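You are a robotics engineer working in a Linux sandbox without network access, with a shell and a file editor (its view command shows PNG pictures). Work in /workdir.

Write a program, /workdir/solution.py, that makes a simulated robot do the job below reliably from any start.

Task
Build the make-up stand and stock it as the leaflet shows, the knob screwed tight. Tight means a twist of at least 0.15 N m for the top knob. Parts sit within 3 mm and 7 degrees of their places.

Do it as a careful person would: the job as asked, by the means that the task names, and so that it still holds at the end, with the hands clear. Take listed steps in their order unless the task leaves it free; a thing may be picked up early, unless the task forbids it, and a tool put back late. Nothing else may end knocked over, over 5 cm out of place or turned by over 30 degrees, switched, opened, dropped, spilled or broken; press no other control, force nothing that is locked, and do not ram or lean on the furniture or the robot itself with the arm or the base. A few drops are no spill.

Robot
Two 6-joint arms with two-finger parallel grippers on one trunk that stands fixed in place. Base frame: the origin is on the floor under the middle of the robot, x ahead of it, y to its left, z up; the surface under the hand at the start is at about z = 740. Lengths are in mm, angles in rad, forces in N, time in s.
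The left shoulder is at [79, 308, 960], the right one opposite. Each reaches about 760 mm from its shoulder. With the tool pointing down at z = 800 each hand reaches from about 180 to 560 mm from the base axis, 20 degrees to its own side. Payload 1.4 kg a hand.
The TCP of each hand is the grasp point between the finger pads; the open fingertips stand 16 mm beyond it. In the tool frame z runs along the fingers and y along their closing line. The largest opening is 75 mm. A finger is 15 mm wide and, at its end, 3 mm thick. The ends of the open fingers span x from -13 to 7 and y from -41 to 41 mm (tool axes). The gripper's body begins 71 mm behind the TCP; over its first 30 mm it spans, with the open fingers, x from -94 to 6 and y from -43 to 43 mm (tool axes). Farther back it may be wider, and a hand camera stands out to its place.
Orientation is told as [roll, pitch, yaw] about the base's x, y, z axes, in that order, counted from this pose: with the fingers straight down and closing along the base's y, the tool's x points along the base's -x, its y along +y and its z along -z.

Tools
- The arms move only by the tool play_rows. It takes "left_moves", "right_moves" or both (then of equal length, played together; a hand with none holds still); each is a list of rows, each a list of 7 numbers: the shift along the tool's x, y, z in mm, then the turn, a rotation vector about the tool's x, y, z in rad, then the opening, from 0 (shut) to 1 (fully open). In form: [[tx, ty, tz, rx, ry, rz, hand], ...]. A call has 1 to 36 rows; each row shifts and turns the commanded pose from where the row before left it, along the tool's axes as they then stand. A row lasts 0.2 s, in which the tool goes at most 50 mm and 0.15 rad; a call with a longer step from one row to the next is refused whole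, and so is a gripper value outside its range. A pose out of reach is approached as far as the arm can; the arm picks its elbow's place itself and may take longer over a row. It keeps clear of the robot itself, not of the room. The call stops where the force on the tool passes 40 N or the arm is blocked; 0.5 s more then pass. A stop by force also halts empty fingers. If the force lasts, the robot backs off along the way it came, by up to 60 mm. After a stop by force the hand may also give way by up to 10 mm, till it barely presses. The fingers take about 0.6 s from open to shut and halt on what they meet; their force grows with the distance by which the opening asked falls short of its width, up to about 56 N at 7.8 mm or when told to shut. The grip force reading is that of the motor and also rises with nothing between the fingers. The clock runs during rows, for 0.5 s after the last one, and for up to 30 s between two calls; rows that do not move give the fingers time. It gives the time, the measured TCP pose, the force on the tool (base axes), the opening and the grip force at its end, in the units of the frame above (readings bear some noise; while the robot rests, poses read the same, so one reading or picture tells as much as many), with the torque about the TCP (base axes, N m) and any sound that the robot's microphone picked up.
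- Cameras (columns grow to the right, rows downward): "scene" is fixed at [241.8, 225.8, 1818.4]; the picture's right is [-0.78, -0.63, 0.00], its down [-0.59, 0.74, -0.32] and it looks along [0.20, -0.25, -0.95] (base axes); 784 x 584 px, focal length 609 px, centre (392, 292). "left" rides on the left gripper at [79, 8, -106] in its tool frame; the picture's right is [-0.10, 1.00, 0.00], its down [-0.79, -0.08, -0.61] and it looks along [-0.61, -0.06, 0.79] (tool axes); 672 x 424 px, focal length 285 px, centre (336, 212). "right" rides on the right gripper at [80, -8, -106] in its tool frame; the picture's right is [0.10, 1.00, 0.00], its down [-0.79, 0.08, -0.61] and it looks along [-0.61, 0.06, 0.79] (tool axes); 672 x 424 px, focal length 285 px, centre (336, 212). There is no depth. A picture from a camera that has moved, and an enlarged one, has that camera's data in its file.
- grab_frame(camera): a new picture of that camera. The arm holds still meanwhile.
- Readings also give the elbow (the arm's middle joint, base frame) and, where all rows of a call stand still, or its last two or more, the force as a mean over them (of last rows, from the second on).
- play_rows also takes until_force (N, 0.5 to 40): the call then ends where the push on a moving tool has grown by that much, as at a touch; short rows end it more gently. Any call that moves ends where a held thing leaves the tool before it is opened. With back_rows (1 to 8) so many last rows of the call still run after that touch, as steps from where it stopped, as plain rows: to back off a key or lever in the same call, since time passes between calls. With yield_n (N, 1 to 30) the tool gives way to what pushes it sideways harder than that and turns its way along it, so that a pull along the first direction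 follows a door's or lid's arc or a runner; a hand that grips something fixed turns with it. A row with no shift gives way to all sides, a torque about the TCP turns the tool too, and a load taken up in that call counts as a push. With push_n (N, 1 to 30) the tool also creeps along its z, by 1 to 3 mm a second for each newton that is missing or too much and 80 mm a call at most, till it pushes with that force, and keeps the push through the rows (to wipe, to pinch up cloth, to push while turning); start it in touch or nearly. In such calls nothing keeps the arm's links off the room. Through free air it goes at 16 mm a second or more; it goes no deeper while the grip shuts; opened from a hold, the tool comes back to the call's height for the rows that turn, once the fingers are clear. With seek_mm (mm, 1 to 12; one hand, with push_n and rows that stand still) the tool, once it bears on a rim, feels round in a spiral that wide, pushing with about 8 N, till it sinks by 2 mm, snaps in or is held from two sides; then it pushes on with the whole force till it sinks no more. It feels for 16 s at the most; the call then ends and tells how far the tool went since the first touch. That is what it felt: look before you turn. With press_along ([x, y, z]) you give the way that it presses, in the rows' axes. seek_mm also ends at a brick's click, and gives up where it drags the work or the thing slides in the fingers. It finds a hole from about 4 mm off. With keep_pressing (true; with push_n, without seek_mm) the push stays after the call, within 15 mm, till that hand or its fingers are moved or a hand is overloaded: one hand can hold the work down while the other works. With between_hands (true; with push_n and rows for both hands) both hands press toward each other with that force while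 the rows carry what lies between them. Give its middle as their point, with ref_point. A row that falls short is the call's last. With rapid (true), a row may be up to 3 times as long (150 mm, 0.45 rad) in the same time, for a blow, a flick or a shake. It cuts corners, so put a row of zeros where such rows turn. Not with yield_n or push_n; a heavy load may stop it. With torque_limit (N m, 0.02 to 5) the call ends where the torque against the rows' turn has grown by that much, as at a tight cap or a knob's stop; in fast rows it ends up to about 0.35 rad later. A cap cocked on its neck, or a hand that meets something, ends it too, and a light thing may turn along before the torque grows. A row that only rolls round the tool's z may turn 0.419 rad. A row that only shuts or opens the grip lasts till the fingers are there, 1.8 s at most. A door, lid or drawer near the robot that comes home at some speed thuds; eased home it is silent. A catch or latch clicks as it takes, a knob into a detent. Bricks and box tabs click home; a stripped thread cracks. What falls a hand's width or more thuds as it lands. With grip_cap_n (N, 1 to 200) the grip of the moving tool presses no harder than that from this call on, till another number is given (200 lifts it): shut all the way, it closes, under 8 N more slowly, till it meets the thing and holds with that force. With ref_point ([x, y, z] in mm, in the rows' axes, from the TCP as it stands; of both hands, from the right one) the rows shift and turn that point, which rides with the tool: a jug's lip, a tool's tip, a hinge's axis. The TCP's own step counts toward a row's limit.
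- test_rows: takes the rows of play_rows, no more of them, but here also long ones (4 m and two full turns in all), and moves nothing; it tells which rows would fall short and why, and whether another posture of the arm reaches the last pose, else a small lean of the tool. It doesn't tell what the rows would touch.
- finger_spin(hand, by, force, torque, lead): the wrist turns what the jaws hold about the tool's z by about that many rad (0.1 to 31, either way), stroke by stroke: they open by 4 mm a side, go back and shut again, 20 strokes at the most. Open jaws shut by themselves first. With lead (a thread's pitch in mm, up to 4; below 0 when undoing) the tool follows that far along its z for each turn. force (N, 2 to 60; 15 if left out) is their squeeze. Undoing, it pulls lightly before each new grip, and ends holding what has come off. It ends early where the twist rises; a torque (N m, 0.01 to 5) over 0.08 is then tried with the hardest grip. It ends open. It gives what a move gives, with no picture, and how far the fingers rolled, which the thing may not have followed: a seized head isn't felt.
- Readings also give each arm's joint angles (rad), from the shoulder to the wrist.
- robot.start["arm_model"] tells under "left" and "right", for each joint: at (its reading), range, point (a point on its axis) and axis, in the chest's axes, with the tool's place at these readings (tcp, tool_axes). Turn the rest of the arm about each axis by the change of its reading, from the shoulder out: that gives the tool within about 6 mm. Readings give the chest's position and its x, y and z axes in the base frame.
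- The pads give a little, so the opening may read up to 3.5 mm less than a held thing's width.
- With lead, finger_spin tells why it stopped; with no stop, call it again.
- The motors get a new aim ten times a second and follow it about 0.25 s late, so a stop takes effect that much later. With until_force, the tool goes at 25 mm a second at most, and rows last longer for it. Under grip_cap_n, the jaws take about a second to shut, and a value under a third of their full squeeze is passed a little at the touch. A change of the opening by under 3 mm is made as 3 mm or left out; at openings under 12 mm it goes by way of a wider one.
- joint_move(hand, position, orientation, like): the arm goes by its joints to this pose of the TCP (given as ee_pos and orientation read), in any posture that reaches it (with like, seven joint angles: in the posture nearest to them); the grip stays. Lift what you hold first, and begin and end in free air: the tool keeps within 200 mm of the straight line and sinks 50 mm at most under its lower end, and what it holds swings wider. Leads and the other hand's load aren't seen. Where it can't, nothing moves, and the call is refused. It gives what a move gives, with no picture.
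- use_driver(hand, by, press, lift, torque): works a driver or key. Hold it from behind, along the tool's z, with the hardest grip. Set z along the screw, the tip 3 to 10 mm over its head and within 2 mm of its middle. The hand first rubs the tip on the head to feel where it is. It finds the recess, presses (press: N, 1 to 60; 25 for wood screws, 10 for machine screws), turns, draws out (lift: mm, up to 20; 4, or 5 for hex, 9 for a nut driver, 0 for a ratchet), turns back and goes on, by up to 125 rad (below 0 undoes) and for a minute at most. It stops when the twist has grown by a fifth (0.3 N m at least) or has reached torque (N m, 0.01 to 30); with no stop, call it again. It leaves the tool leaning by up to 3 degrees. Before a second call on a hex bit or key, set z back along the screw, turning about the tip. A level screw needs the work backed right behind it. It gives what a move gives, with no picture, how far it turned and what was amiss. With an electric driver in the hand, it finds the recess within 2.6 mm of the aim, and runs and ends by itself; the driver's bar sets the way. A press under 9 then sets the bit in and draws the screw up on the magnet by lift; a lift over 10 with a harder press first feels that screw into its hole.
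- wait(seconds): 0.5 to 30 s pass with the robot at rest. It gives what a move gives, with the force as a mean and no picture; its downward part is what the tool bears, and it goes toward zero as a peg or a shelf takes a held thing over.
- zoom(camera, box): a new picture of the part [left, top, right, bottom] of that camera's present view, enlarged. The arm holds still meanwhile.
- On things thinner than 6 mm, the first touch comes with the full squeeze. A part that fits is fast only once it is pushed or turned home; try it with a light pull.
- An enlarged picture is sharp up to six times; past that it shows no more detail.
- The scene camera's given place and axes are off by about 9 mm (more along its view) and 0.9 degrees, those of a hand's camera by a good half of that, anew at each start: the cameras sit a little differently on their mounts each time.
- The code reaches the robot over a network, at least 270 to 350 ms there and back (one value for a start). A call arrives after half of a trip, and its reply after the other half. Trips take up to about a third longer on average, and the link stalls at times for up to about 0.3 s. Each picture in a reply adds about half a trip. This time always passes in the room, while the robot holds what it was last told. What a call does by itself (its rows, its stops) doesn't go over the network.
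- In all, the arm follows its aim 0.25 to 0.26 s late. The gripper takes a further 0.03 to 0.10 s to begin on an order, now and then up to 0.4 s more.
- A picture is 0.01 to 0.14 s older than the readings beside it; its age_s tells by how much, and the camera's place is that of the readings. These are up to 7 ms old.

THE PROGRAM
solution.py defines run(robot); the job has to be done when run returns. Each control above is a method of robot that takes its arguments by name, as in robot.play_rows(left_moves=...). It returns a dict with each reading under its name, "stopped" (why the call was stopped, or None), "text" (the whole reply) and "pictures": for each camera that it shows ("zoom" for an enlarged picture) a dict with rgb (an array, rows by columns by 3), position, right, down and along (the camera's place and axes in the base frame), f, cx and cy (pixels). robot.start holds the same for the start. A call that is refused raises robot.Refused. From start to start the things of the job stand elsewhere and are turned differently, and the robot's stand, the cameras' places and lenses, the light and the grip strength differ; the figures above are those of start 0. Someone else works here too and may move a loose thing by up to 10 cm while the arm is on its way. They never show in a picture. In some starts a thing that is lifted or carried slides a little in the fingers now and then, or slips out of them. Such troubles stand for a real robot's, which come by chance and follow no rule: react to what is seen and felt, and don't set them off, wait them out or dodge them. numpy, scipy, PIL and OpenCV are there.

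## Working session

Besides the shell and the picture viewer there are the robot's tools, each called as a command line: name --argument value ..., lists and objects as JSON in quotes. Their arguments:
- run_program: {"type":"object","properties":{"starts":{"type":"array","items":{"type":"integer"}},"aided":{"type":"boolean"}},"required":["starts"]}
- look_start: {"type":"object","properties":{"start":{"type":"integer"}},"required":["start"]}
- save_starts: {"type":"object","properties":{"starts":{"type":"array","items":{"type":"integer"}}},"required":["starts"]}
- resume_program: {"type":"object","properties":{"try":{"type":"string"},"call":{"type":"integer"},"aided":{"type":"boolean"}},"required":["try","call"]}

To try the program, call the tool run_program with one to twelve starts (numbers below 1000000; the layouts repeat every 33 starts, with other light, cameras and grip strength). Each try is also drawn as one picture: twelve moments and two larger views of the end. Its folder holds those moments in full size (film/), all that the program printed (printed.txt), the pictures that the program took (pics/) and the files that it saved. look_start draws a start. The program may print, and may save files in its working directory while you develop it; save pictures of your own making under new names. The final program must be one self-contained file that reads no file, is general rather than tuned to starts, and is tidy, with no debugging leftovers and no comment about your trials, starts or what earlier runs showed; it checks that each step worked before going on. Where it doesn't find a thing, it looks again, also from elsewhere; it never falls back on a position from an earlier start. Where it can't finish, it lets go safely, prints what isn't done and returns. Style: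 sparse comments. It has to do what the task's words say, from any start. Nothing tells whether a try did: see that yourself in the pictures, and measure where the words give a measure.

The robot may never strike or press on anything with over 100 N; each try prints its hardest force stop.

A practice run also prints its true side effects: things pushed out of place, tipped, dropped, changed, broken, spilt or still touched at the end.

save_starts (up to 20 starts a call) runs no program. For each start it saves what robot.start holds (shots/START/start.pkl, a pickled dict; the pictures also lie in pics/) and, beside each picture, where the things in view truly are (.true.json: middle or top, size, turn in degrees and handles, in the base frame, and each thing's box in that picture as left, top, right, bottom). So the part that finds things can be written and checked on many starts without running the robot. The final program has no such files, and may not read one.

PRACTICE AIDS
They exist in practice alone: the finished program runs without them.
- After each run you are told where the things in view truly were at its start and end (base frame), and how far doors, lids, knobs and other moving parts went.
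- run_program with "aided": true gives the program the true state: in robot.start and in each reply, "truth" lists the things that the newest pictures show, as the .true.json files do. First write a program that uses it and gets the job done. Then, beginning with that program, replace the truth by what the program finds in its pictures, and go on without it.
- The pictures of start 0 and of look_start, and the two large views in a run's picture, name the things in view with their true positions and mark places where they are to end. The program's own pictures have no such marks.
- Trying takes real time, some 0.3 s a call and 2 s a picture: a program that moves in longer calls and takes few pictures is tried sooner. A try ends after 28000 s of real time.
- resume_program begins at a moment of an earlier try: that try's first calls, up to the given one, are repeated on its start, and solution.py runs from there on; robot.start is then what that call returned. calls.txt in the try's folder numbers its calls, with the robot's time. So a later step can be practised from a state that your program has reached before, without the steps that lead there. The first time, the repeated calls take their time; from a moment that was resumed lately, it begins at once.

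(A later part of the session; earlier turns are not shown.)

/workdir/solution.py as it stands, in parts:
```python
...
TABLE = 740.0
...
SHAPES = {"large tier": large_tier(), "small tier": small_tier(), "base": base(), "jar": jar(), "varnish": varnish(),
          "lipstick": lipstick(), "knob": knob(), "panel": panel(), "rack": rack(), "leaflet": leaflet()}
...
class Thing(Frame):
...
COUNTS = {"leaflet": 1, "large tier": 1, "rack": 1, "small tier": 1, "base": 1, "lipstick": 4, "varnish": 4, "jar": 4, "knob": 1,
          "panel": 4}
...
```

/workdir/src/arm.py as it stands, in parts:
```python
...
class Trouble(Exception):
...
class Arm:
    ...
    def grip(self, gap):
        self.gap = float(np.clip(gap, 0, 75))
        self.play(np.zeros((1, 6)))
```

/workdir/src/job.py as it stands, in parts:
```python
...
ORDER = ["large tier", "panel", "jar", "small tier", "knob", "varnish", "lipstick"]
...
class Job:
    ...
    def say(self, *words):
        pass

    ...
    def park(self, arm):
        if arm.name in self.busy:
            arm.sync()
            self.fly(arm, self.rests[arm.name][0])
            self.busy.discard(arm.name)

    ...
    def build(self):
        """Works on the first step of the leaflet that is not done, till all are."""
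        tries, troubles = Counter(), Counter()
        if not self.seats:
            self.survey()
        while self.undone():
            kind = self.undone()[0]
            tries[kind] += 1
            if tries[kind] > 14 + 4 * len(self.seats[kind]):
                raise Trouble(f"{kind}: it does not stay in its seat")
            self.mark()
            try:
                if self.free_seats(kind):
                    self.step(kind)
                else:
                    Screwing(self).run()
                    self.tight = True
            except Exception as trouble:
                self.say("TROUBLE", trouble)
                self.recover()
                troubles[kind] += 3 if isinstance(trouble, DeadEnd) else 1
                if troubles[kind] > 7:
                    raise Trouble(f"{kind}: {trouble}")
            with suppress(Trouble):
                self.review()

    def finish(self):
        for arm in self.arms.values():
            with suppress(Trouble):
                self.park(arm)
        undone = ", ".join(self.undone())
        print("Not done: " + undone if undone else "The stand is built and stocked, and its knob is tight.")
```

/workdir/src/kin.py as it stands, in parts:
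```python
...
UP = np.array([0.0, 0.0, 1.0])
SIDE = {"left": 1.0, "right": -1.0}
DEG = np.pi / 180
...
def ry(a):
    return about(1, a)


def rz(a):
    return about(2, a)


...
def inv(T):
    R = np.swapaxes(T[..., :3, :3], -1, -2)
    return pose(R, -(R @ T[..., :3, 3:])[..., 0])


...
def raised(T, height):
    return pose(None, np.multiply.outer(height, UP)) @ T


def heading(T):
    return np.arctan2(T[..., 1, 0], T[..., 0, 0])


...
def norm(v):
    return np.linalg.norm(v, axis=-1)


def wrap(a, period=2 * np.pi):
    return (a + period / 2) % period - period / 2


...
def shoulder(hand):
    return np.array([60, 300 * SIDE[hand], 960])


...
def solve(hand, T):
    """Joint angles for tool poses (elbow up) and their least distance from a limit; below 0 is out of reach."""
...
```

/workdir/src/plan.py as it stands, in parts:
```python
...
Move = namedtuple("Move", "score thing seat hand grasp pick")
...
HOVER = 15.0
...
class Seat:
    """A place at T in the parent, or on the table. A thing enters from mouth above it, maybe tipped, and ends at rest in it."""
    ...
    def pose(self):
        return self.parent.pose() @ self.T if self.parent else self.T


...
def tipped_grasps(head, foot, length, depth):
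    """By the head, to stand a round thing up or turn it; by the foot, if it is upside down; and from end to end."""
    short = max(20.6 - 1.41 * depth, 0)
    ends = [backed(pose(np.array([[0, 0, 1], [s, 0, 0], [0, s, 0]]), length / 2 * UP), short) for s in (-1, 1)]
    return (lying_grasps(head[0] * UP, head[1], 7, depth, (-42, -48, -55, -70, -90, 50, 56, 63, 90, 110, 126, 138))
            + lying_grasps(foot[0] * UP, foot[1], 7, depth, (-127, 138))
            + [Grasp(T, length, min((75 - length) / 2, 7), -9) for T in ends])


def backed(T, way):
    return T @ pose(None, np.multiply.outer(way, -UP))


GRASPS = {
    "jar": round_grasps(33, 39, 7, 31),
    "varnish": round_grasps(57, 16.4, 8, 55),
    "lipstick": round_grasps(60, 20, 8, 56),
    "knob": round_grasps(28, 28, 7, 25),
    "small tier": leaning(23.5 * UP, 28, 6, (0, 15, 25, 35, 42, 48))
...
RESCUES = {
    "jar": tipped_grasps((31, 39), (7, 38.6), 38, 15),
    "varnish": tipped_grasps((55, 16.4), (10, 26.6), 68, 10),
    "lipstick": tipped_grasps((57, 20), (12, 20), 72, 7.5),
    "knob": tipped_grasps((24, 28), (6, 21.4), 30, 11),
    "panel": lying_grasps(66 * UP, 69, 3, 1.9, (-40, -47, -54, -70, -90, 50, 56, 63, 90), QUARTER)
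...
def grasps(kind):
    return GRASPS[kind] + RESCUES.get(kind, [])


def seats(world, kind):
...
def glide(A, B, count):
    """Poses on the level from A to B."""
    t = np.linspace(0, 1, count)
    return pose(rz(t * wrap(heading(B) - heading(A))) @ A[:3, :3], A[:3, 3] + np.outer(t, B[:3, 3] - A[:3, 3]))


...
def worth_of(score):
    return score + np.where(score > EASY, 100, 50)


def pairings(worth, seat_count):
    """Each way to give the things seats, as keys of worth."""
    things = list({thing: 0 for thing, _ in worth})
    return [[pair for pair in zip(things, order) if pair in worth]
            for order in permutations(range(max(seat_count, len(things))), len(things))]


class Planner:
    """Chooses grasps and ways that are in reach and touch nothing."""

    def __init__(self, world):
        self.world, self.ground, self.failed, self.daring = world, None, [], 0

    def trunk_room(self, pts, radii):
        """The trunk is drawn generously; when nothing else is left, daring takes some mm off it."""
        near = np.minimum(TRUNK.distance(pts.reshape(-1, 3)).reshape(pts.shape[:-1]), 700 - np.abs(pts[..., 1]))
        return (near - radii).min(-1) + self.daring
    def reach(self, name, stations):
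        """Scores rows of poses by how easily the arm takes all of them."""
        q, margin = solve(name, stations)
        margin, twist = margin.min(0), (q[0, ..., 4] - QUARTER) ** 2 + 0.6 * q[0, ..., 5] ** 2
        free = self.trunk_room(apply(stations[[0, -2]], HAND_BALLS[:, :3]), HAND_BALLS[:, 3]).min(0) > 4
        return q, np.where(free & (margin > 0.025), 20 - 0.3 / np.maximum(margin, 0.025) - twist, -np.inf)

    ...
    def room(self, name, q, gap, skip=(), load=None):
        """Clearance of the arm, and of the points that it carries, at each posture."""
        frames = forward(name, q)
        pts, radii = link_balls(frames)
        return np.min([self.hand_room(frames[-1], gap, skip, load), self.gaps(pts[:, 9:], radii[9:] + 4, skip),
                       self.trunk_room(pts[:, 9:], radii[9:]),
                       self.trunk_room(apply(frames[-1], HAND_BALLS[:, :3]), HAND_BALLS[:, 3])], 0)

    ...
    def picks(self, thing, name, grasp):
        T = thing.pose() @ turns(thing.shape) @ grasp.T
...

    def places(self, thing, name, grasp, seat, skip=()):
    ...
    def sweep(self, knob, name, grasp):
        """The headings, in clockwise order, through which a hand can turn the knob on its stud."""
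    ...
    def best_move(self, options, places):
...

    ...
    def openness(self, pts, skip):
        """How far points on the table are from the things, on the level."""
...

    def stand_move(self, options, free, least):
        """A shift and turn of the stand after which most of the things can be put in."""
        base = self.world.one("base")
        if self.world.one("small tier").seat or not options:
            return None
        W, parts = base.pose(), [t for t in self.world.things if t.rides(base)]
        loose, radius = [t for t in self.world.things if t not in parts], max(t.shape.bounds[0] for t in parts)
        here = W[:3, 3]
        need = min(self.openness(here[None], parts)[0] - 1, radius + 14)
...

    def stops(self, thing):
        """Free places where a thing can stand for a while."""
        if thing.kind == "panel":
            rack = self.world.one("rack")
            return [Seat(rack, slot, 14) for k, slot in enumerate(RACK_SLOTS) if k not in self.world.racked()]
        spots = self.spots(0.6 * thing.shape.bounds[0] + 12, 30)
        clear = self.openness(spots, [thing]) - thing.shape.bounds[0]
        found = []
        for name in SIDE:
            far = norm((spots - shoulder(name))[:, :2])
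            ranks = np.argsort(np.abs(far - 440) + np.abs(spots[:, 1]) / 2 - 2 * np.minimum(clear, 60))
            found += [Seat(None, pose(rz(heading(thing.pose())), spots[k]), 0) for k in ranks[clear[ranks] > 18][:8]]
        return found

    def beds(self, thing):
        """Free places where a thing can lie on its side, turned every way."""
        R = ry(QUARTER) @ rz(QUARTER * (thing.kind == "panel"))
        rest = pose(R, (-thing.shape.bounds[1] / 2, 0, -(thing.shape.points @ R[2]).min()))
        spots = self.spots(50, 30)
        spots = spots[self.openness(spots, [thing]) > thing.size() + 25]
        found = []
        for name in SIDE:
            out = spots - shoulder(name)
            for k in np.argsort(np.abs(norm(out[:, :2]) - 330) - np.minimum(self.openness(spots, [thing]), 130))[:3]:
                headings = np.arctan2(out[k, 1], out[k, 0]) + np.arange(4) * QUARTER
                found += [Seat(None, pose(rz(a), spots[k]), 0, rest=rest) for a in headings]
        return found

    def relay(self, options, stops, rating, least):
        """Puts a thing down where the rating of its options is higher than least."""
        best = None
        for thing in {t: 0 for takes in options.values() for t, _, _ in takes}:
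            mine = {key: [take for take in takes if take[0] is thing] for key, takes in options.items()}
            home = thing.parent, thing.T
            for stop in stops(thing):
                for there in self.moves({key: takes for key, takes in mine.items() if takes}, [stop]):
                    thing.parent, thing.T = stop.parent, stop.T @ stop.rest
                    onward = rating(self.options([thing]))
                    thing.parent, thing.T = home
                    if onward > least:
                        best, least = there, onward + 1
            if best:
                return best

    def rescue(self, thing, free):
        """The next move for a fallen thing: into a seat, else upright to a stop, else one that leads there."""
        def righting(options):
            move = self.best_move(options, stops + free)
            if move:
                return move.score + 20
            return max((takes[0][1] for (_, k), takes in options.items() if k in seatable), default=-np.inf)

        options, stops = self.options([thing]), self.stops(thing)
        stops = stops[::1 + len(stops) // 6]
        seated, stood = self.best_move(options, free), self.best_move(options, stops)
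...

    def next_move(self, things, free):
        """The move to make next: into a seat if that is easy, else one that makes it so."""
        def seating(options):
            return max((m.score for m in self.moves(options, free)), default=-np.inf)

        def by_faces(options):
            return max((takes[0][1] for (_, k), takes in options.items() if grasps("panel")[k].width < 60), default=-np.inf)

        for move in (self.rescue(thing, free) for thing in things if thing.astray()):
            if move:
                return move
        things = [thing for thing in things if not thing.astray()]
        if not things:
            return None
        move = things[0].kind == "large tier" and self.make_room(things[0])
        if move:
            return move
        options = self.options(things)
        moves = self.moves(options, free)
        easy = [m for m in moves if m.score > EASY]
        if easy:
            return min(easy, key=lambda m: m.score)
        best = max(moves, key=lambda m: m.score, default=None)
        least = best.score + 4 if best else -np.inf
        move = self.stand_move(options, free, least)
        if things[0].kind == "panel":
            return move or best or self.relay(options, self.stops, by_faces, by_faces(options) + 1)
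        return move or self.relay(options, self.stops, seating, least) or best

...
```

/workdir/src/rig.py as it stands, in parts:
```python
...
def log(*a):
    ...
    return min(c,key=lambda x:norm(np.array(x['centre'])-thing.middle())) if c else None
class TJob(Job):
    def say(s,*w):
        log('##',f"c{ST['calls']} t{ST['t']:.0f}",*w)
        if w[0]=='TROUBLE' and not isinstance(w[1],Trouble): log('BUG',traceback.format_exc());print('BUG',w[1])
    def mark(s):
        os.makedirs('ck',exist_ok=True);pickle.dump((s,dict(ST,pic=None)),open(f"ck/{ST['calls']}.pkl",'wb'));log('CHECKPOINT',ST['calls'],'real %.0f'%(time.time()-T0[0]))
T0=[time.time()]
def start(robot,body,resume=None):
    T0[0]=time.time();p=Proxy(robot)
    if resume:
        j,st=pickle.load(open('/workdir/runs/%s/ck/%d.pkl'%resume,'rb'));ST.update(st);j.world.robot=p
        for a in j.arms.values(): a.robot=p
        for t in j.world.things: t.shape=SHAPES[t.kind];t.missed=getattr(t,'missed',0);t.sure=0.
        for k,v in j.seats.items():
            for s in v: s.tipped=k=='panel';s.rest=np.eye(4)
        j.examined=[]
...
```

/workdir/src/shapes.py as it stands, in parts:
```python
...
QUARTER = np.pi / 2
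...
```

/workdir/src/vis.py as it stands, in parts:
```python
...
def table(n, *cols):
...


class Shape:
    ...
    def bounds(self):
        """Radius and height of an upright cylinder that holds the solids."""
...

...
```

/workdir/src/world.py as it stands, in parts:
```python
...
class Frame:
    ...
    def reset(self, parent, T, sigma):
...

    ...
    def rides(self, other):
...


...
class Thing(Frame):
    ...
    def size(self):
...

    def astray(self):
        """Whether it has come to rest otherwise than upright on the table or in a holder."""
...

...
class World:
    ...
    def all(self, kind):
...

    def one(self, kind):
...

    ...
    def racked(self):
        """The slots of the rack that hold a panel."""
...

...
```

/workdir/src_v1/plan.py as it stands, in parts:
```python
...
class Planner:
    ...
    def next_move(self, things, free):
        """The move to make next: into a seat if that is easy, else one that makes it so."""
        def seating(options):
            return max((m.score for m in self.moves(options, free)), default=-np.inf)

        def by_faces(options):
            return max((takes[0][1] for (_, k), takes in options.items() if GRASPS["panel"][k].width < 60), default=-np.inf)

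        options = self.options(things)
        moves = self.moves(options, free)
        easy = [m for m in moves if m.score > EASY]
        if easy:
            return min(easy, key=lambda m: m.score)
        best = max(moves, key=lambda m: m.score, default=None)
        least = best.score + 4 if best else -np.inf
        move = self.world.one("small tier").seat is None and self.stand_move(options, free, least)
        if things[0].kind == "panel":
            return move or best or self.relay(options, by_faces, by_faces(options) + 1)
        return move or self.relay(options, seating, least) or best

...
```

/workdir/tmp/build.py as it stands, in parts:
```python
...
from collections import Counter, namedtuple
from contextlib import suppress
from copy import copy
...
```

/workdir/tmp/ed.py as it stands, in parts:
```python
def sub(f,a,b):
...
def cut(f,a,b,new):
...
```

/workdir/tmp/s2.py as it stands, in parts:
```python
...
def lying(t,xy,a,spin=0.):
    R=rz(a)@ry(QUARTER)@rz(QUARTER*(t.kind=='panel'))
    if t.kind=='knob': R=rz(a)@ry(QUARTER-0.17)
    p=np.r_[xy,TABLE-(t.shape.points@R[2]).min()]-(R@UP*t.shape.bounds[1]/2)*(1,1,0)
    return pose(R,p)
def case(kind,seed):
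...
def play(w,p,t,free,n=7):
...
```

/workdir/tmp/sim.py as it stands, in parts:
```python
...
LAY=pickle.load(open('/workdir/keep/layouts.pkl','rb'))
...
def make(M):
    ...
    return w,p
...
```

```bash
cd /workdir && cat tmp/ed.py && cat > tmp/e1.py <<'E'
from ed import *
import re
p='/workdir/src/plan.py';s=open(p).read()
def between(a,b):
    i=s.index(a);return s[i:s.index(b,i)]
def rep(old,new):
    global s
    assert s.count(old)==1,(s.count(old),old);s=s.replace(old,new)

rep('''    short = max(20.6 - 1.41 * depth, 0)
    ends = [backed(pose(np.array([[0, 0, 1], [s, 0, 0], [0, s, 0]]), length / 2 * UP), short) for s in (-1, 1)]
''','''    ends = [backed(pose(np.array([[0, 0, 1], [s, 0, 0], [0, s, 0]]), length / 2 * UP), short)
            for s in (-1, 1) for short in (max(20.6 - 1.41 * depth, 0), 11)]
''')

rep(between('    def stand_move(self','    def stops(self'),'''    def stand_parts(self):
        return [t for t in self.world.things if t.rides(self.world.one("base"))]

    def stand_places(self, headings):
        """Poses to which the stand can be carried on the level, turned by these angles."""
        W, parts = self.world.one("base").pose(), self.stand_parts()
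        here = W[:3, 3]
        need = min(self.openness(here[None], parts)[0] - 1, max(t.shape.bounds[0] for t in parts) + 14)
        spots = [here] + [p for p in self.spots(42, 25) if 20 < norm(p - here) < 190 and abs(p[1]) < 130
                          and self.openness(np.linspace(here, p, 8), parts).min() > need
                          and self.openness(p[None], parts)[0] > 100]
        return np.array([pose(rz(heading(W) + a), p) for p in spots for a in headings])

    def carry_stand(self, goals, helps, tries):
        """A move by the post, while that is bare, to the first of the goals that helps."""
        base, parts = self.world.one("base"), self.stand_parts()
        handles = [(name, grasp, T, score + grasp.merit) for name in SIDE for grasp in GRASPS["base"]
                   for T, score in zip(*self.picks(base, name, grasp)) if score > -np.inf]
        for goal in goals:
            if self.world.one("small tier").seat or not tries:
                return None
            steps = glide(base.T, goal, 6) @ inv(base.T)
            rated = [(score + self.reach(name, raised(steps @ T, 15)[::-1, None])[1][0], name, grasp, T)
                     for name, grasp, T, score in handles]
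            score, name, grasp, T = max(rated, key=lambda r: r[0], default=(-np.inf,) * 4)
            if score > 20 and self.room(name, solve(name, steps @ T)[0], 24, parts).min() > 10:
                tries -= 1
                with supposing([base], T=goal):
                    if helps():
                        return Move(score, base, Seat(None, goal, 0), name, grasp, T)

    def stand_move(self, options, free, least):
        """A shift and turn of the stand after which most of the things can be put in."""
        if self.world.one("small tier").seat or not options:
            return None
        W, goals, worth = self.world.one("base").pose(), self.stand_places(np.arange(-90, 91, 15) * DEG), {}
        loose = [t for t in self.world.things if t not in self.stand_parts()]
        for (name, k), takes in options.items():
            for n, seat in enumerate(free):
                T, score = self.places(takes[0][0], None, grasps(takes[0][0].kind)[k], seat, loose)
                ok = score > -np.inf
                if ok.any():
                    T = (goals @ inv(W))[:, None] @ T[ok][::1 + ok.sum() // 8]
                    ease = self.reach(name, np.array([T, raised(T, seat.mouth + HOVER + 12)]))[1].max(1) + score.max()
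                    for thing, take, _ in takes:
                        worth[thing, n] = np.maximum(worth.get((thing, n), 0), worth_of(ease + take))
        value = np.max([sum((worth[pair] for pair in way), np.zeros(len(goals))) for way in pairings(worth, len(free))], 0)
        shift, turn = norm(goals[:, :3, 3] - W[:3, 3]), np.abs(wrap(heading(goals) - heading(W)))
        value -= shift / 80 + turn + norm(goals[:, :2, 3] - (400, 0)) / 25
        return self.carry_stand([goals[g] for g in np.argsort(-value) if value[g] >= 30],
                                lambda: any(m.score > least for m in self.moves(options, free)), 9)

''')

rep(between('    def beds(self','    def next_move(self'),'''    def beds(self, thing):
        """Free places, well apart, where a thing can lie on its side, turned every way."""
        R = ry(78 * DEG if thing.kind == "knob" else QUARTER) @ rz(QUARTER * (thing.kind == "panel"))
        rest = pose(R, (-thing.shape.bounds[1] / 2, 0, -(thing.shape.points @ R[2]).min()))
        spots, found = self.spots(40, 30), []
        clear = self.openness(spots, [thing])
        for name in SIDE:
            out = spots - shoulder(name)
            rank = np.where(clear > thing.size() + 20, np.abs(norm(out[:, :2]) - 350) - np.minimum(clear, 130), np.inf)
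            for _ in range(5):
                if np.isfinite(rank).any():
                    k = rank.argmin()
                    rank[norm(spots - spots[k]) < 65] = np.inf
                    headings = np.arctan2(out[k, 1], out[k, 0]) + np.arange(8) * QUARTER / 2
                    found += [Seat(None, pose(rz(a), spots[k]), 0, rest=rest) for a in headings]
        return found

    def relay(self, options, rating, least):
        """Puts a thing down where the rating of its options is higher than least."""
        best = None
        for thing in {t: 0 for takes in options.values() for t, _, _ in takes}:
            mine = {key: [take for take in takes if take[0] is thing] for key, takes in options.items()}
            for stop in self.stops(thing):
                for there in self.moves({key: takes for key, takes in mine.items() if takes}, [stop]):
                    with supposing([thing], parent=stop.parent, T=stop.T):
                        onward = rating(self.options([thing]))
                    if onward > least:
                        best, least = there, onward + 1
            if best:
                return best

    def rescue(self, thing, free):
        """The next move for a fallen thing: into a seat, else upright to a stop, else one that leads there."""
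        options, stops = self.options([thing]), self.stops(thing)
        stops = stops[::1 + len(stops) // 6]
        seated, stood = self.best_move(options, free), self.best_move(options, stops)
        if seated or stood:
            return seated if not stood or seated and seated.score > stood.score - 6 else stood
        move = self.stand_move(options, free, -np.inf)
        if move or thing.kind not in RESCUES:
            return move
        useful = {(name, k) for name in SIDE for k, grasp in enumerate(grasps(thing.kind))
                  if any(self.places(thing, name, grasp, seat)[1].max() > -np.inf for seat in stops + free)}
        beds = {}
        for bed in self.beds(thing):
            with supposing([thing], parent=None, T=bed.T @ bed.rest):
                beds[bed] = {key: takes[0][1] for key, takes in self.options([thing]).items()}
        for _ in range(3):
            onward = {bed: max(scores[key] for key in useful & set(scores)) for bed, scores in beds.items() if useful & set(scores)}
            moves = [move for bed in onward for move in self.moves(options, [bed])]
            if moves:
                return max(moves, key=lambda m: m.score + onward[m.seat])
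            useful = useful.union(*(beds[bed] for bed in onward))
        return self.unblock(thing, lambda: useful & set(self.options([thing])))

    def small_things(self):
        """Those that stand loose on the table."""
        return [t for t in self.world.things if t.kind in RESCUES and not (t.parent or t.lost or t.astray())]

    def set_aside(self, thing, point, distance):
        return self.best_move(self.options([thing]), [s for s in self.stops(thing) if norm((s.T[:3, 3] - point)[:2]) > distance])

    def stand_aside(self, thing, helps):
        """A short move of the stand away from a thing."""
        goals, here = self.stand_places([0.0])[1:, :3, 3], self.world.one("base").T
        rank = norm(goals - here[:3, 3]) / 2 + norm(goals[:, :2] - (400, 0)) / 2 - np.minimum(norm(goals - thing.middle()), 260)
        return self.carry_stand(pose(rz(heading(here)), goals[np.argsort(rank)]), helps, 30)

    def unblock(self, thing, takable):
        """A move that takes away a neighbour which keeps the hands from a thing."""
        near = sorted((t for t in self.small_things() if t is not thing), key=lambda t: norm(t.middle() - thing.middle()))[:5]
        for count, other in enumerate(near, 1):
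            with supposing(near[:count], lost=True):
                if not takable():
                    continue
            moves = (self.set_aside(t, thing.middle(), 170) for t in near[count - 1::-1] if norm(t.middle() - thing.middle()) < 170)
            return next(filter(None, moves), None)
        return self.stand_aside(thing, takable)

    def make_room(self, tier, seat):
        """Before the large tier, things under its rim are set aside; before the small one, the stand must leave all in reach."""
        def takable():
            with supposing([tier], parent=seat.parent, T=seat.T), supposing(set(self.small_things()) - {thing}, lost=True):
                return max((takes[0][1] for takes in self.options([thing]).values()), default=-np.inf) > 0

        middle, rim = seat.pose()[:3, 3], tier.shape.bounds[0]
        for thing in self.small_things():
            if tier.kind == "large tier":
                move = norm((thing.middle() - middle)[:2]) < rim + thing.shape.bounds[0] + 1.5 and self.set_aside(thing, middle, rim + 55)
            else:
                move = not takable() and self.stand_aside(thing, takable)
            if move:
                return move

''')
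rep('''        move = things[0].kind == "large tier" and self.make_room(things[0])
''','''        move = "tier" in things[0].kind and self.make_room(things[0], free[0])
''')
rep('''        options = self.options(things)
        moves = self.moves(options, free)
''','''        options = self.options(things)
        if not options:
            return next(filter(None, (self.unblock(thing, lambda: self.options([thing])) for thing in things)), None)
        moves = self.moves(options, free)
''')
rep("self.relay(options, self.stops, by_faces,","self.relay(options, by_faces,")
rep("self.relay(options, self.stops, seating,","self.relay(options, seating,")
rep('''class Planner:
''','''@contextmanager
def supposing(things, **values):
    """Gives things other attributes for a while, to see what would come of it."""
    before = [(thing, {key: getattr(thing, key) for key in values}) for thing in things]
    for thing, _ in before:
        vars(thing).update(values)
    try:
        yield
    finally:
        for thing, old in before:
            vars(thing).update(old)


class Planner:
''')
s='from contextlib import contextmanager\n\n'+s
open(p,'w').write(s)
b=open('/workdir/tmp/build.py').read().replace('from contextlib import suppress','from contextlib import contextmanager, suppress');open('/workdir/tmp/build.py','w').write(b)
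E
PYTHONPATH=/workdir/tmp python tmp/e1.py && cd tmp && sed -i 's/QUARTER-0.17/QUARTER-0.22/' s2.py && export OMP_NUM_THREADS=1 && (timeout 550 python s2.py knob 0 24 > o1.txt 2>&1 &  (timeout 550 python s2.py panel 0 20) > o2.txt 2>&1; wait); cat o1.txt o2.txt
```

```text
def sub(f,a,b):
    f='/workdir/src/'+f;s=open(f).read();assert s.count(a)==1,(f,a,s.count(a));open(f,'w').write(s.replace(a,b))
def cut(f,a,b,new):
    f='/workdir/src/'+f;s=open(f).read();assert s.count(a)==1,(f,a,s.count(a));i=s.index(a);k=s.index(b,i);open(f,'w').write(s[:i]+new+s[k:])
OK  knob 0 L18 at [ 670. -154.] stand 285 open 154 far 628 axis -23 b F 15s
OK  knob 1 L9 at [ 488. -115.] stand 115 open 27 far 466 axis 145 b F 21s
OK  knob 2 L18 at [511. -89.] stand 192 open 46 far 497 axis -98 b u F 16s
OK  knob 3 L15 at [ 437. -162.] stand 267 open 45 far 401 axis 156 b u F 22s
OK  knob 4 L14 at [ 622. -351.] stand 423 open 139 far 565 axis -164 u F 1s
OK  knob 5 L14 at [593. -88.] stand 173 open 85 far 573 axis 138 b F 20s
OK  knob 6 L9 at [ 494. -246.] stand 246 open 78 far 437 axis -54 F 1s
OK  knob 7 L19 at [ 425. -311.] stand 366 open 17 far 365 axis -46 o b F 41s
OK  knob 8 L14 at [ 520. -201.] stand 253 open 81 far 470 axis 141 u F 1s
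OK  knob 9 L9 at [ 456. -170.] stand 173 open 85 far 417 axis -30 F 1s
OK  knob 10 L15 at [ 482. -159.] stand 259 open 35 far 445 axis 49 b F 21s
OK  knob 11 L1 at [398. -87.] stand 165 open 77 far 399 axis -26 b F 20s
OK  knob 12 L13 at [ 342. -234.] stand 292 open 85 far 289 axis -51 b F 23s
OK  knob 13 L18 at [ 648. -115.] stand 240 open 152 far 617 axis -19 b F 16s
OK  knob 14 L1 at [437. -47.] stand 110 open 22 far 454 axis -154 F 2s
OK  knob 15 L19 at [431. -78.] stand 140 open 48 far 433 axis 53 b F 19s
OK  knob 16 L11 at [ 397. -438.] stand 390 open 46 far 364 axis -71 F 1s
OK  knob 17 L14 at [ 507. -272.] stand 322 open 16 far 448 axis 139 b F 19s
OK  knob 18 L18 at [654. -40.] stand 180 open 91 far 649 axis 44 b F 15s
OK  knob 19 L13 at [ 388. -240.] stand 294 open 68 far 333 axis -30 b F 21s
OK  knob 20 L18 at [ 630. -162.] stand 277 open 148 far 586 axis 26 b F 15s
BAD knob 21 L5 at [668. 143.] stand 134 open 46 far 628 axis 4  43s
OK  knob 22 L15 at [ 536. -171.] stand 275 open 15 far 493 axis -160 o u F 24s
OK  knob 23 L0 at [359. -29.] stand 134 open 46 far 404 axis -53 b F 22s
BAD panel 0 L18 at [545. 363.] stand 263 open 45 far 489 axis -1  11s
OK  panel 1 L9 at [486. 175.] stand 175 open 87 far 444 axis -89 u S F 3s
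BAD panel 2 L18 at [633. 200.] stand 136 open 48 far 582 axis 68  12s
OK  panel 3 L15 at [458. 354.] stand 256 open 67 far 402 axis 156 F 0s
OK  panel 4 L14 at [420. 235.] stand 197 open 63 far 366 axis 63 b u F 9s
OK  panel 5 L14 at [528. 218.] stand 172 open 84 far 475 axis -56 b u F 9s
OK  panel 6 L9 at [399. 138.] stand 166 open 64 far 375 axis -117 u F 1s
OK  panel 7 L19 at [471. 203.] stand 155 open 67 far 422 axis 130 F 0s
OK  panel 8 L14 at [500. 261.] stand 211 open 100 far 441 axis 87 S F 1s
OK  panel 9 L9 at [423. 302.] stand 309 open 55 far 363 axis -29 b u F 9s
OK  panel 10 L15 at [497. 325.] stand 225 open 94 far 437 axis -57 b u u F 10s
OK  panel 11 L1 at [439. 281.] stand 236 open 66 far 380 axis -26 b F 10s
OK  panel 12 L13 at [260. 256.] stand 239 open 145 far 205 axis 150 b F 8s
BAD panel 13 L18 at [557. 231.] stand 132 open 44 far 501 axis 1  11s
OK  panel 14 L1 at [534. 315.] stand 269 open 103 far 475 axis -102 u F 1s
BAD panel 15 L19 at [490. 315.] stand 265 open 49 far 430 axis 7  20s
OK  panel 16 L11 at [540.  52.] stand 143 open 55 far 541 axis -45 F 0s
OK  panel 17 L14 at [495. 167.] stand 116 open 28 far 455 axis -29 b u F 9s
BAD panel 18 L18 at [646. 184.] stand 134 open 46 far 597 axis -128  13s
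OK  panel 19 L13 at [400. 271.] stand 217 open 107 far 341 axis -26 F 0s
```

```bash
cd /workdir/tmp && cat > s3.py <<'E'
from s2 import *
for kind,seeds in(('panel',(0,2,13,15,18)),):
  for seed in seeds:
    s,w,p,t,free=case(kind,seed);p.daring=0;stops=p.stops(t)
    print(kind,seed,t.middle()[:2],'opt',[k for (n,k),v in p.options([t]).items()],'racked',w.racked(),'free',len(free))
    print('  useful stops',[(n[0],k) for n in SIDE for k,g in enumerate(grasps(kind)) if k>25 and any(p.places(t,n,g,x)[1].max()>-np.inf for x in stops)],
      'seats',[(n[0],k) for n in SIDE for k,g in enumerate(grasps(kind)) if k>25 and any(p.places(t,n,g,x)[1].max()>-np.inf for x in free)],
      'seats any',[k for k,g in enumerate(grasps(kind)) if k>25 and any(p.places(t,None,g,x)[1].max()>-np.inf for x in free)])
    B=p.beds(t)
    for i in range(0,len(B),8):
        keys=set()
        for b in B[i:i+8]:
            with supposing([t],T=b.T@b.rest): keys|={n[0]+str(k) for n,k in p.options([t])}
        print('   ',B[i].T[:2,3],' '.join(sorted(keys)))
E
OMP_NUM_THREADS=1 python s3.py
```

```text
panel 0 [545. 363.] opt [28, 29, 30] racked (2,) free 2
  useful stops [('l', 31), ('l', 32), ('l', 33), ('l', 37), ('l', 38), ('l', 39), ('l', 41), ('l', 42), ('l', 43)] seats [('l', 31), ('l', 32), ('l', 33), ('l', 38), ('l', 39), ('l', 40), ('r', 26), ('r', 27), ('r', 28), ('r', 31), ('r', 32), ('r', 33), ('r', 38), ('r', 39), ('r', 40)] seats any [26, 27, 28, 29, 31, 32, 33, 38, 39, 40, 41, 42, 43, 44]
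    [560. 290.] l26 l27 l28 l29 l30 l34
    [ 590. -220.] r29
    [ 590. -220.] r29
    [560. 260.] l26 l27 l28 l29 l30 l34
panel 2 [633. 200.] opt [] racked (1, 2) free 3
  useful stops [('l', 31), ('l', 32), ('l', 33), ('l', 37), ('l', 38), ('l', 39), ('l', 41), ('l', 42), ('l', 43)] seats [('l', 31), ('l', 32), ('l', 33), ('l', 38), ('l', 39), ('l', 40), ('r', 26), ('r', 27), ('r', 28), ('r', 29), ('r', 31), ('r', 32), ('r', 33), ('r', 38), ('r', 39), ('r', 40)] seats any [26, 27, 28, 29, 31, 32, 33, 38, 39, 40, 41, 42, 43]
    [560. 290.] l26 l27 l28 l29 l30 l34
    [ 590. -220.] r29
    [ 590. -220.] r29
    [560. 260.] l26 l27 l28 l29 l30 l34
panel 13 [557. 231.] opt [26, 27] racked () free 1
  useful stops [('l', 31), ('l', 32), ('l', 33), ('l', 37), ('l', 38), ('l', 39), ('l', 40), ('l', 41), ('l', 42), ('l', 43)] seats [('l', 38), ('l', 39), ('l', 40), ('r', 31), ('r', 32)] seats any [31, 32, 33, 38, 39, 40, 41, 42, 43]
    [560. 290.] l26 l27 l28 l29 l30 l34
    [ 590. -220.] r29
    [ 590. -220.] r29
    [560. 260.] l26 l27 l28 l29 l30 l34
panel 15 [490. 315.] opt [34] racked (2,) free 2
  useful stops [('l', 31), ('l', 32), ('l', 33), ('l', 37), ('l', 38), ('l', 39), ('l', 40), ('l', 41), ('l', 42), ('l', 43), ('l', 44), ('l', 45)] seats [('l', 31), ('l', 32), ('l', 33), ('l', 38), ('l', 39), ('l', 40), ('r', 31), ('r', 32), ('r', 33), ('r', 38), ('r', 39), ('r', 40)] seats any [31, 32, 33, 38, 39, 40, 41, 42, 43]
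    [530. 230.] l26 l27 l28 l29 l30 l34
    [590. 260.] l28 l29
    [620. 200.] l28 l29
    [530. 230.] l26 l27 l28 l29 l30 l34
    [590. 200.] l26 l27 l28 l29
    [620. 260.] l28 l29
    [560. 290.] l26 l27 l28 l29 l30 l34
panel 18 [646. 184.] opt [] racked (1, 2) free 3
  useful stops [('l', 31), ('l', 32), ('l', 33), ('l', 37), ('l', 38), ('l', 39), ('l', 41), ('l', 42), ('l', 43)] seats [('l', 26), ('l', 27), ('l', 28), ('l', 31), ('l', 32), ('l', 33), ('l', 38), ('l', 39), ('l', 40), ('r', 31), ('r', 32), ('r', 38), ('r', 39), ('r', 40)] seats any [26, 27, 28, 29, 31, 32, 33, 38, 39, 40, 41, 42, 43, 44, 45]
    [560. 290.] l26 l27 l28 l29 l30 l34
    [ 590. -220.] r29
    [ 590. -220.] r29
    [560. 260.] l26 l27 l28 l29 l30 l34
```

```bash
cd /workdir && cat > tmp/e1.py <<'E'
from ed import *
cut('plan.py','    def set_aside(self','    def stand_aside(','''    def set_aside(self, thing, helps):
        """A move to a stop at which a thing is no longer in the way."""
        def good(stop):
            with supposing([thing], T=stop.T):
                return helps()

        return self.best_move(self.options([thing]), list(filter(good, self.stops(thing))))

''')
cut('plan.py','    def unblock(self','    def next_move(','''    def unblock(self, thing, takable):
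        """A move that takes away a neighbour which keeps the hands from a thing."""
        def takable_without(others):
            with supposing(others, lost=True):
                return takable()

        near = sorted((t for t in self.small_things() if t is not thing), key=lambda t: norm(t.middle() - thing.middle()))[:6]
        last = next((k for k in range(len(near)) if takable_without(near[:k + 1])), None)
        move = last is not None and self.set_aside(near[last], lambda: takable_without(near[:last]))
        return move or self.stand_aside(thing, lambda: takable_without(near * (last is None)))

    def make_room(self, tier, seat):
        """Before the large tier, things under its rim are set aside; before the small one, the stand must leave all in reach."""
        def beyond_rim():
            return norm((thing.middle() - seat.pose()[:3, 3])[:2]) - tier.shape.bounds[0] - thing.shape.bounds[0]

        def takable():
            with supposing([tier], parent=seat.parent, T=seat.T), supposing(set(self.small_things()) - {thing}, lost=True):
                return any(takes[0][1] > 0 for takes in self.options([thing]).values())

        for thing in self.small_things():
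            if tier.kind == "large tier":
                move = beyond_rim() < 1.5 and self.set_aside(thing, lambda: beyond_rim() > 40)
            else:
                move = not takable() and self.stand_aside(thing, takable)
            if move:
                return move

''')
sub('plan.py','''        """A short move of the stand away from a thing."""
''','''        """A short move of the stand away from a thing."""
        if helps():
            return None
''')
sub('plan.py','move = not takable() and self.stand_aside(thing, takable)','move = self.stand_aside(thing, takable)')
E
PYTHONPATH=/workdir/tmp python tmp/e1.py && cd tmp && cat > s4.py <<'E'
from s2 import *
for a in sys.argv[1:]:
    kind,seed=a.split(':');s,w,p,t,free=case(kind,int(seed));t0=time.time();print(a,play(w,p,t,free,10),'%.0fs'%(time.time()-t0),flush=True)
E
export OMP_NUM_THREADS=1 && (timeout 550 python s4.py panel:0 panel:2 panel:13 knob:7 knob:22 > o1.txt 2>&1 &  (timeout 550 python s4.py panel:15 panel:18 varnish:4 knob:21) > o2.txt 2>&1; wait); cat o1.txt o2.txt
```

```text
panel:0 (False, []) 12s
panel:2 (False, []) 13s
panel:13 (False, []) 11s
knob:7 (True, ['o', 'b', 'F']) 45s
knob:22 (True, ['o', 'b', 'u', 'F']) 48s
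panel:15 (False, []) 21s
panel:18 (False, []) 13s
varnish:4 (False, []) 54s
knob:21 (False, []) 45s
```

```bash
cd /workdir/tmp && cat > s3.py <<'E'
from s2 import *
for kind,seeds in(('panel',(0,13,15)),):
  for seed in seeds:
    s,w,p,t,free=case(kind,seed);p.daring=0
    near=sorted((o for o in p.small_things() if o is not t),key=lambda o:norm(o.middle()-t.middle()))[:7]
    print(kind,seed,t.middle()[:2],w.one('base').T[:2,3],w.one('rack').T[:2,3])
    for k in range(7):
        with supposing(near[:k+1],lost=True): print('  ',near[k].kind,near[k].middle()[:2],[n[0]+str(k) for n,k in p.options([t])])
    print([x.T[:2,3].tolist() for x in p.stops(near[0])])
    print(p.stand_places([0.])[:,:2,3].tolist())
E
OMP_NUM_THREADS=1 python s3.py
```

```text
panel 0 [545. 363.] [541. 100.] [527. 507.]
   jar [481. 358.] ['l28', 'l29', 'l30']
   jar [442. 263.] ['l28', 'l29', 'l30']
   jar [382. 338.] ['l26', 'l27', 'l28', 'l29', 'l30']
   jar [406. 189.] ['l26', 'l27', 'l28', 'l29', 'l30']
   varnish [439.  80.] ['l26', 'l27', 'l28', 'l29', 'l30']
   varnish [382. 108.] ['l26', 'l27', 'l28', 'l29', 'l30']
   varnish [681.  62.] ['l26', 'l27', 'l28', 'l29', 'l30']
[[530.0, 260.0], [500.0, 230.0], [500.0, -40.0], [470.0, -70.0], [560.0, 260.0], [500.0, 260.0], [500.0, 290.0], [530.0, 230.0], [470.0, -70.0], [500.0, -40.0], [500.0, -70.0], [500.0, -190.0], [530.0, -190.0], [470.0, -190.0], [530.0, -160.0], [560.0, -190.0]]
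[[540.7686970539756, 100.10003858255139]]
panel 13 [557. 231.] [541. 100.] [527. 507.]
   jar [442. 263.] ['l26', 'l27']
   jar [481. 358.] ['l26', 'l27']
   jar [406. 189.] ['l26', 'l27']
   varnish [439.  80.] ['l26', 'l27']
   jar [382. 338.] ['l26', 'l27']
   varnish [681.  62.] ['l26', 'l27']
   varnish [382. 108.] ['l26', 'l27']
[[500.0, -40.0], [470.0, 230.0], [470.0, -70.0], [470.0, 260.0], [440.0, 260.0], [500.0, -70.0], [470.0, 290.0], [440.0, 290.0], [470.0, -70.0], [500.0, -40.0], [500.0, -70.0], [500.0, -190.0], [530.0, -190.0], [470.0, -190.0], [530.0, -160.0], [560.0, -190.0]]
[[540.7686970539756, 100.10003858255139]]
panel 15 [490. 315.] [490.  49.] [500. 397.]
   jar [421. 274.] ['l26', 'l27', 'l28', 'l34']
   jar [355. 202.] ['l26', 'l27', 'l28', 'l34']
   jar [693. 414.] ['l26', 'l27', 'l28', 'l34']
   jar [348. 113.] ['l26', 'l27', 'l28', 'l34']
   varnish [591.  26.] ['l26', 'l27', 'l28', 'l34']
   varnish [342.   5.] ['l26', 'l27', 'l28', 'l34']
   lipstick [ 411. -132.] ['l26', 'l27', 'l28', 'l34']
[[380.0, -40.0], [380.0, -70.0], [500.0, 200.0], [470.0, 200.0], [410.0, -70.0], [530.0, 200.0], [560.0, 200.0], [440.0, 200.0], [410.0, -70.0], [440.0, -70.0], [380.0, -40.0], [380.0, -70.0], [470.0, -100.0], [470.0, -250.0], [440.0, -190.0], [500.0, -250.0]]
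[[490.1952616711581, 49.47629109795678], [460.0, -20.0], [460.0, 5.0], [460.0, 30.0], [460.0, 55.0], [485.0, 80.0], [485.0, 105.0]]
```

```bash
cd /workdir && cat > tmp/e1.py <<'E'
from ed import *
sub('plan.py','''        move = last is not None and self.set_aside(near[last], lambda: takable_without(near[:last]))
        return move or self.stand_aside(thing, lambda: takable_without(near * (last is None)))
''','''        if last is None:
            return self.stand_aside(thing, lambda: takable_without(near))
        return self.set_aside(near[last], lambda: takable_without(near[:last])) or self.stand_aside(thing, takable)
''')
sub('job.py','''                self.say("TROUBLE", trouble)
''','''                self.say("TROUBLE", trouble)
                print(f"Setback with the {kind}: {str(trouble).split(';')[0]}")
''')
sub('rig.py','''class TJob(Job):
''','''class TJob(Job):
    drops=()
    def bring(s,fitting):
        arm,kind=fitting.arm,fitting.thing.kind
        if kind in s.drops:
            s.drops.remove(kind);u=s.rng.uniform(.1,.55)
            def follow(way,clear):
                del arm.follow
                n=max(2,int(len(way)*u));arm.follow(way[:n],clear[:n])
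                s.say('DROP',kind,fitting.thing.middle());arm.grip(min(arm.grasp.width+14,75));arm.play(np.zeros((2,6)));arm.grip(0)
                raise Trouble('practice drop')
            for name in s.busy-{arm.name}: s.park(s.arms[name])
            arm.follow=follow
        super().bring(fitting)
''')
E
PYTHONPATH=/workdir/tmp python tmp/e1.py && cat > tmp/stub_drop.py <<'E'
import sys;sys.path.insert(0,'/workdir/src')
from rig import *
def body(j):
    j.rng=np.random.default_rng(int(abs(j.world.hands['left'].read[1,3])*10))
    j.drops=[['panel','knob'],['knob','lipstick'],['panel','knob','varnish'],['jar','knob']][j.rng.integers(4)];log('DROPS',j.drops)
    j.build();j.finish()
def run(robot): start(robot,body)
E
cat > tmp/s5.py <<'E'
from sim import *
def whole(M,verbose=True):
    w,p=make(M);o=[];bad=False
    for kind in ORDER:
        free=seats(w,kind);todo=w.all(kind);oo=[]
        while todo:
            for p.daring in(0,10,20):
                m=p.next_move(todo,free) if len(oo)<14 else None
                if m: break
            if p.daring: oo.append('!')
            if m and not any(m.seat is f for f in free):
                m.thing.parent,m.thing.T=m.seat.parent,m.seat.T
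                oo.append(f"S{m.seat.T[0,3]:.0f},{m.seat.T[1,3]:.0f}" if m.thing.kind=='base' else f"R{m.thing.kind[0]}");continue
            if m: th,seat=m.thing,m.seat;oo.append(f"{m.score:.0f}")
            else: th,seat=todo[0],free[0];oo.append(('X' if p.options([th]) else 'P')+str(th.middle()[:2]));bad=True
            th.reset(seat.parent,seat.T,np.zeros(6));th.seat=seat;todo.remove(th);free=[f for f in free if f is not seat]
        o.append(' '.join(oo))
    if max(len(p.sweep(w.one('knob'),n,g)) for n in SIDE for g in GRASPS['knob'])<8: o.append('NOSWEEP');bad=True
    return bad,' | '.join(o)
if __name__=='__main__':
    for s in map(int,sys.argv[1:]):
        t=time.time();print(s,*whole(LAY[s]),'%.0fs'%(time.time()-t),flush=True)
E
cd tmp; export OMP_NUM_THREADS=1 && (timeout 560 python s5.py 5 14 18 0 2 > o1.txt 2>&1 &  (timeout 560 python s5.py 13 19 15 9 11) > o2.txt 2>&1; wait); cat o1.txt o2.txt
```

```text
5 True 35 | 31 24 30 Rp S540,103 32 | 30 32 S540,103 32 S540,103 32 | 24 | 27 | 35 36 37 37 | 32 33 34 35 | NOSWEEP 31s
14 True Rj 35 | 30 30 32 33 | 27 32 33 S385,30 32 | 35 | 31 | 34 37 37 37 | 37 37 37 37 | NOSWEEP 37s
18 True 35 | 32 S541,100 32 S541,100 29 Rp S541,100 32 | 30 32 32 S541,100 30 | 30 | 28 | 35 37 37 Rv 36 | 33 34 35 36 | NOSWEEP 52s
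0 True 35 | 31 32 S460,5 29 Rp 30 | 26 26 32 33 | 33 | 32 | 36 37 37 37 | 35 36 37 37 | NOSWEEP 36s
2 True 34 | 28 31 S460,5 29 30 | 31 33 33 S460,5 32 | 35 | 27 | 37 37 37 38 | 34 35 37 37 | NOSWEEP 32s
13 True 36 | 31 32 33 33 | 31 31 31 32 | 34 | 32 | 35 35 36 37 | 35 37 37 37 | NOSWEEP 30s
19 True 35 | 29 29 31 32 | 32 33 S460,30 31 32 | 34 | 30 | 30 36 37 37 | 35 36 37 37 | NOSWEEP 34s
15 True 35 | 29 31 32 Rp 31 | 31 31 33 S460,105 32 | Rs 33 | 30 | 36 37 37 37 | 33 36 36 37 | NOSWEEP 43s
9 True 36 | 29 32 S460,55 31 31 | 25 31 31 33 | 32 | 30 | 35 36 37 37 | 34 36 36 37 | NOSWEEP 32s
11 True 36 | 24 24 31 32 | 27 31 31 33 | 35 | 32 | 37 37 37 38 | 28 31 37 37 | NOSWEEP 27s
```

```bash
cd /workdir/tmp && python - <<'E'
s=open('s5.py').read()
s=s.replace("""        o.append(' '.join(oo))
    if max(len(p.sweep(w.one('knob'),n,g)) for n in SIDE for g in GRASPS['knob'])<8: o.append('NOSWEEP');bad=True
""","""        if kind=='knob':
            n=max(len(p.sweep(w.one('knob'),n,g)) for n in SIDE for g in GRASPS['knob']);oo.append(f'sw{n}');bad|=n<8
        o.append(' '.join(oo))
""")
s=s.replace("""if __name__""","""GOOD=[0,1,2,5,8,9,11,14,15,18,19,3,4,6,10,16]
def random_layout(seed):
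    g=np.random.default_rng(seed);big=('leaflet','base','large tier','small tier','rack')
    M=[];s=GOOD[g.integers(len(GOOD))];d=g.normal(0,12,2)
    for m in LAY[s]:
        if m[0] in big and all(m[0]!=x[0] for x in M): M.append((m[0],m[1]+d[0],m[2]+d[1],m[3]+(g.uniform(0,6) if 'tier' in m[0] or m[0]=='base' else g.normal(0,.1))))
    w,p=make(M);b=w.one('base').T[:2,3];pool={}
    for L in GOOD:
        o=[m for m in LAY[L] if m[0]=='base'][0]
        for m in LAY[L]: pool.setdefault(m[0],[]).append((m[1]-o[1],m[2]-o[2]))
    for kind in('jar','varnish','lipstick','knob'):
        for _ in range(COUNTS[kind]):
            while 1:
                xy=b+pool[kind][g.integers(len(pool[kind]))]+g.normal(0,25,2);P=np.r_[xy,TABLE]
                if xy[0]>b[0]-165 and min(norm((P-shoulder(n))[:2]) for n in SIDE)<712 and p.openness(P[None],[])[0]>SHAPES[kind].bounds[0]+24: break
            M.append((kind,*xy,0.));w.things.append(Thing(w.filter,kind,None,pose(None,P),np.zeros(6)))
    return s,M
if __name__=='__main__' and sys.argv[1]=='r':
    for seed in range(int(sys.argv[2]),int(sys.argv[3])):
        t=time.time();s,M=random_layout(seed);print(seed,f'L{s}',*whole(M),'%.0fs'%(time.time()-t),flush=True)
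elif __name__""")
open('s5.py','w').write(s)
E
export OMP_NUM_THREADS=1; timeout 100 python s5.py r 0 1; nohup nice -n 19 python s5.py r 1 90 > rnd1.txt 2>&1 &
cd /workdir; cp tmp/stub_drop.py solution.py
```

```text
0 L6 False 36 | 30 31 32 33 | 31 31 33 S439,108 30 | 32 | 30 sw39 | 36 36 37 37 | 34 36 36 37 31s
```

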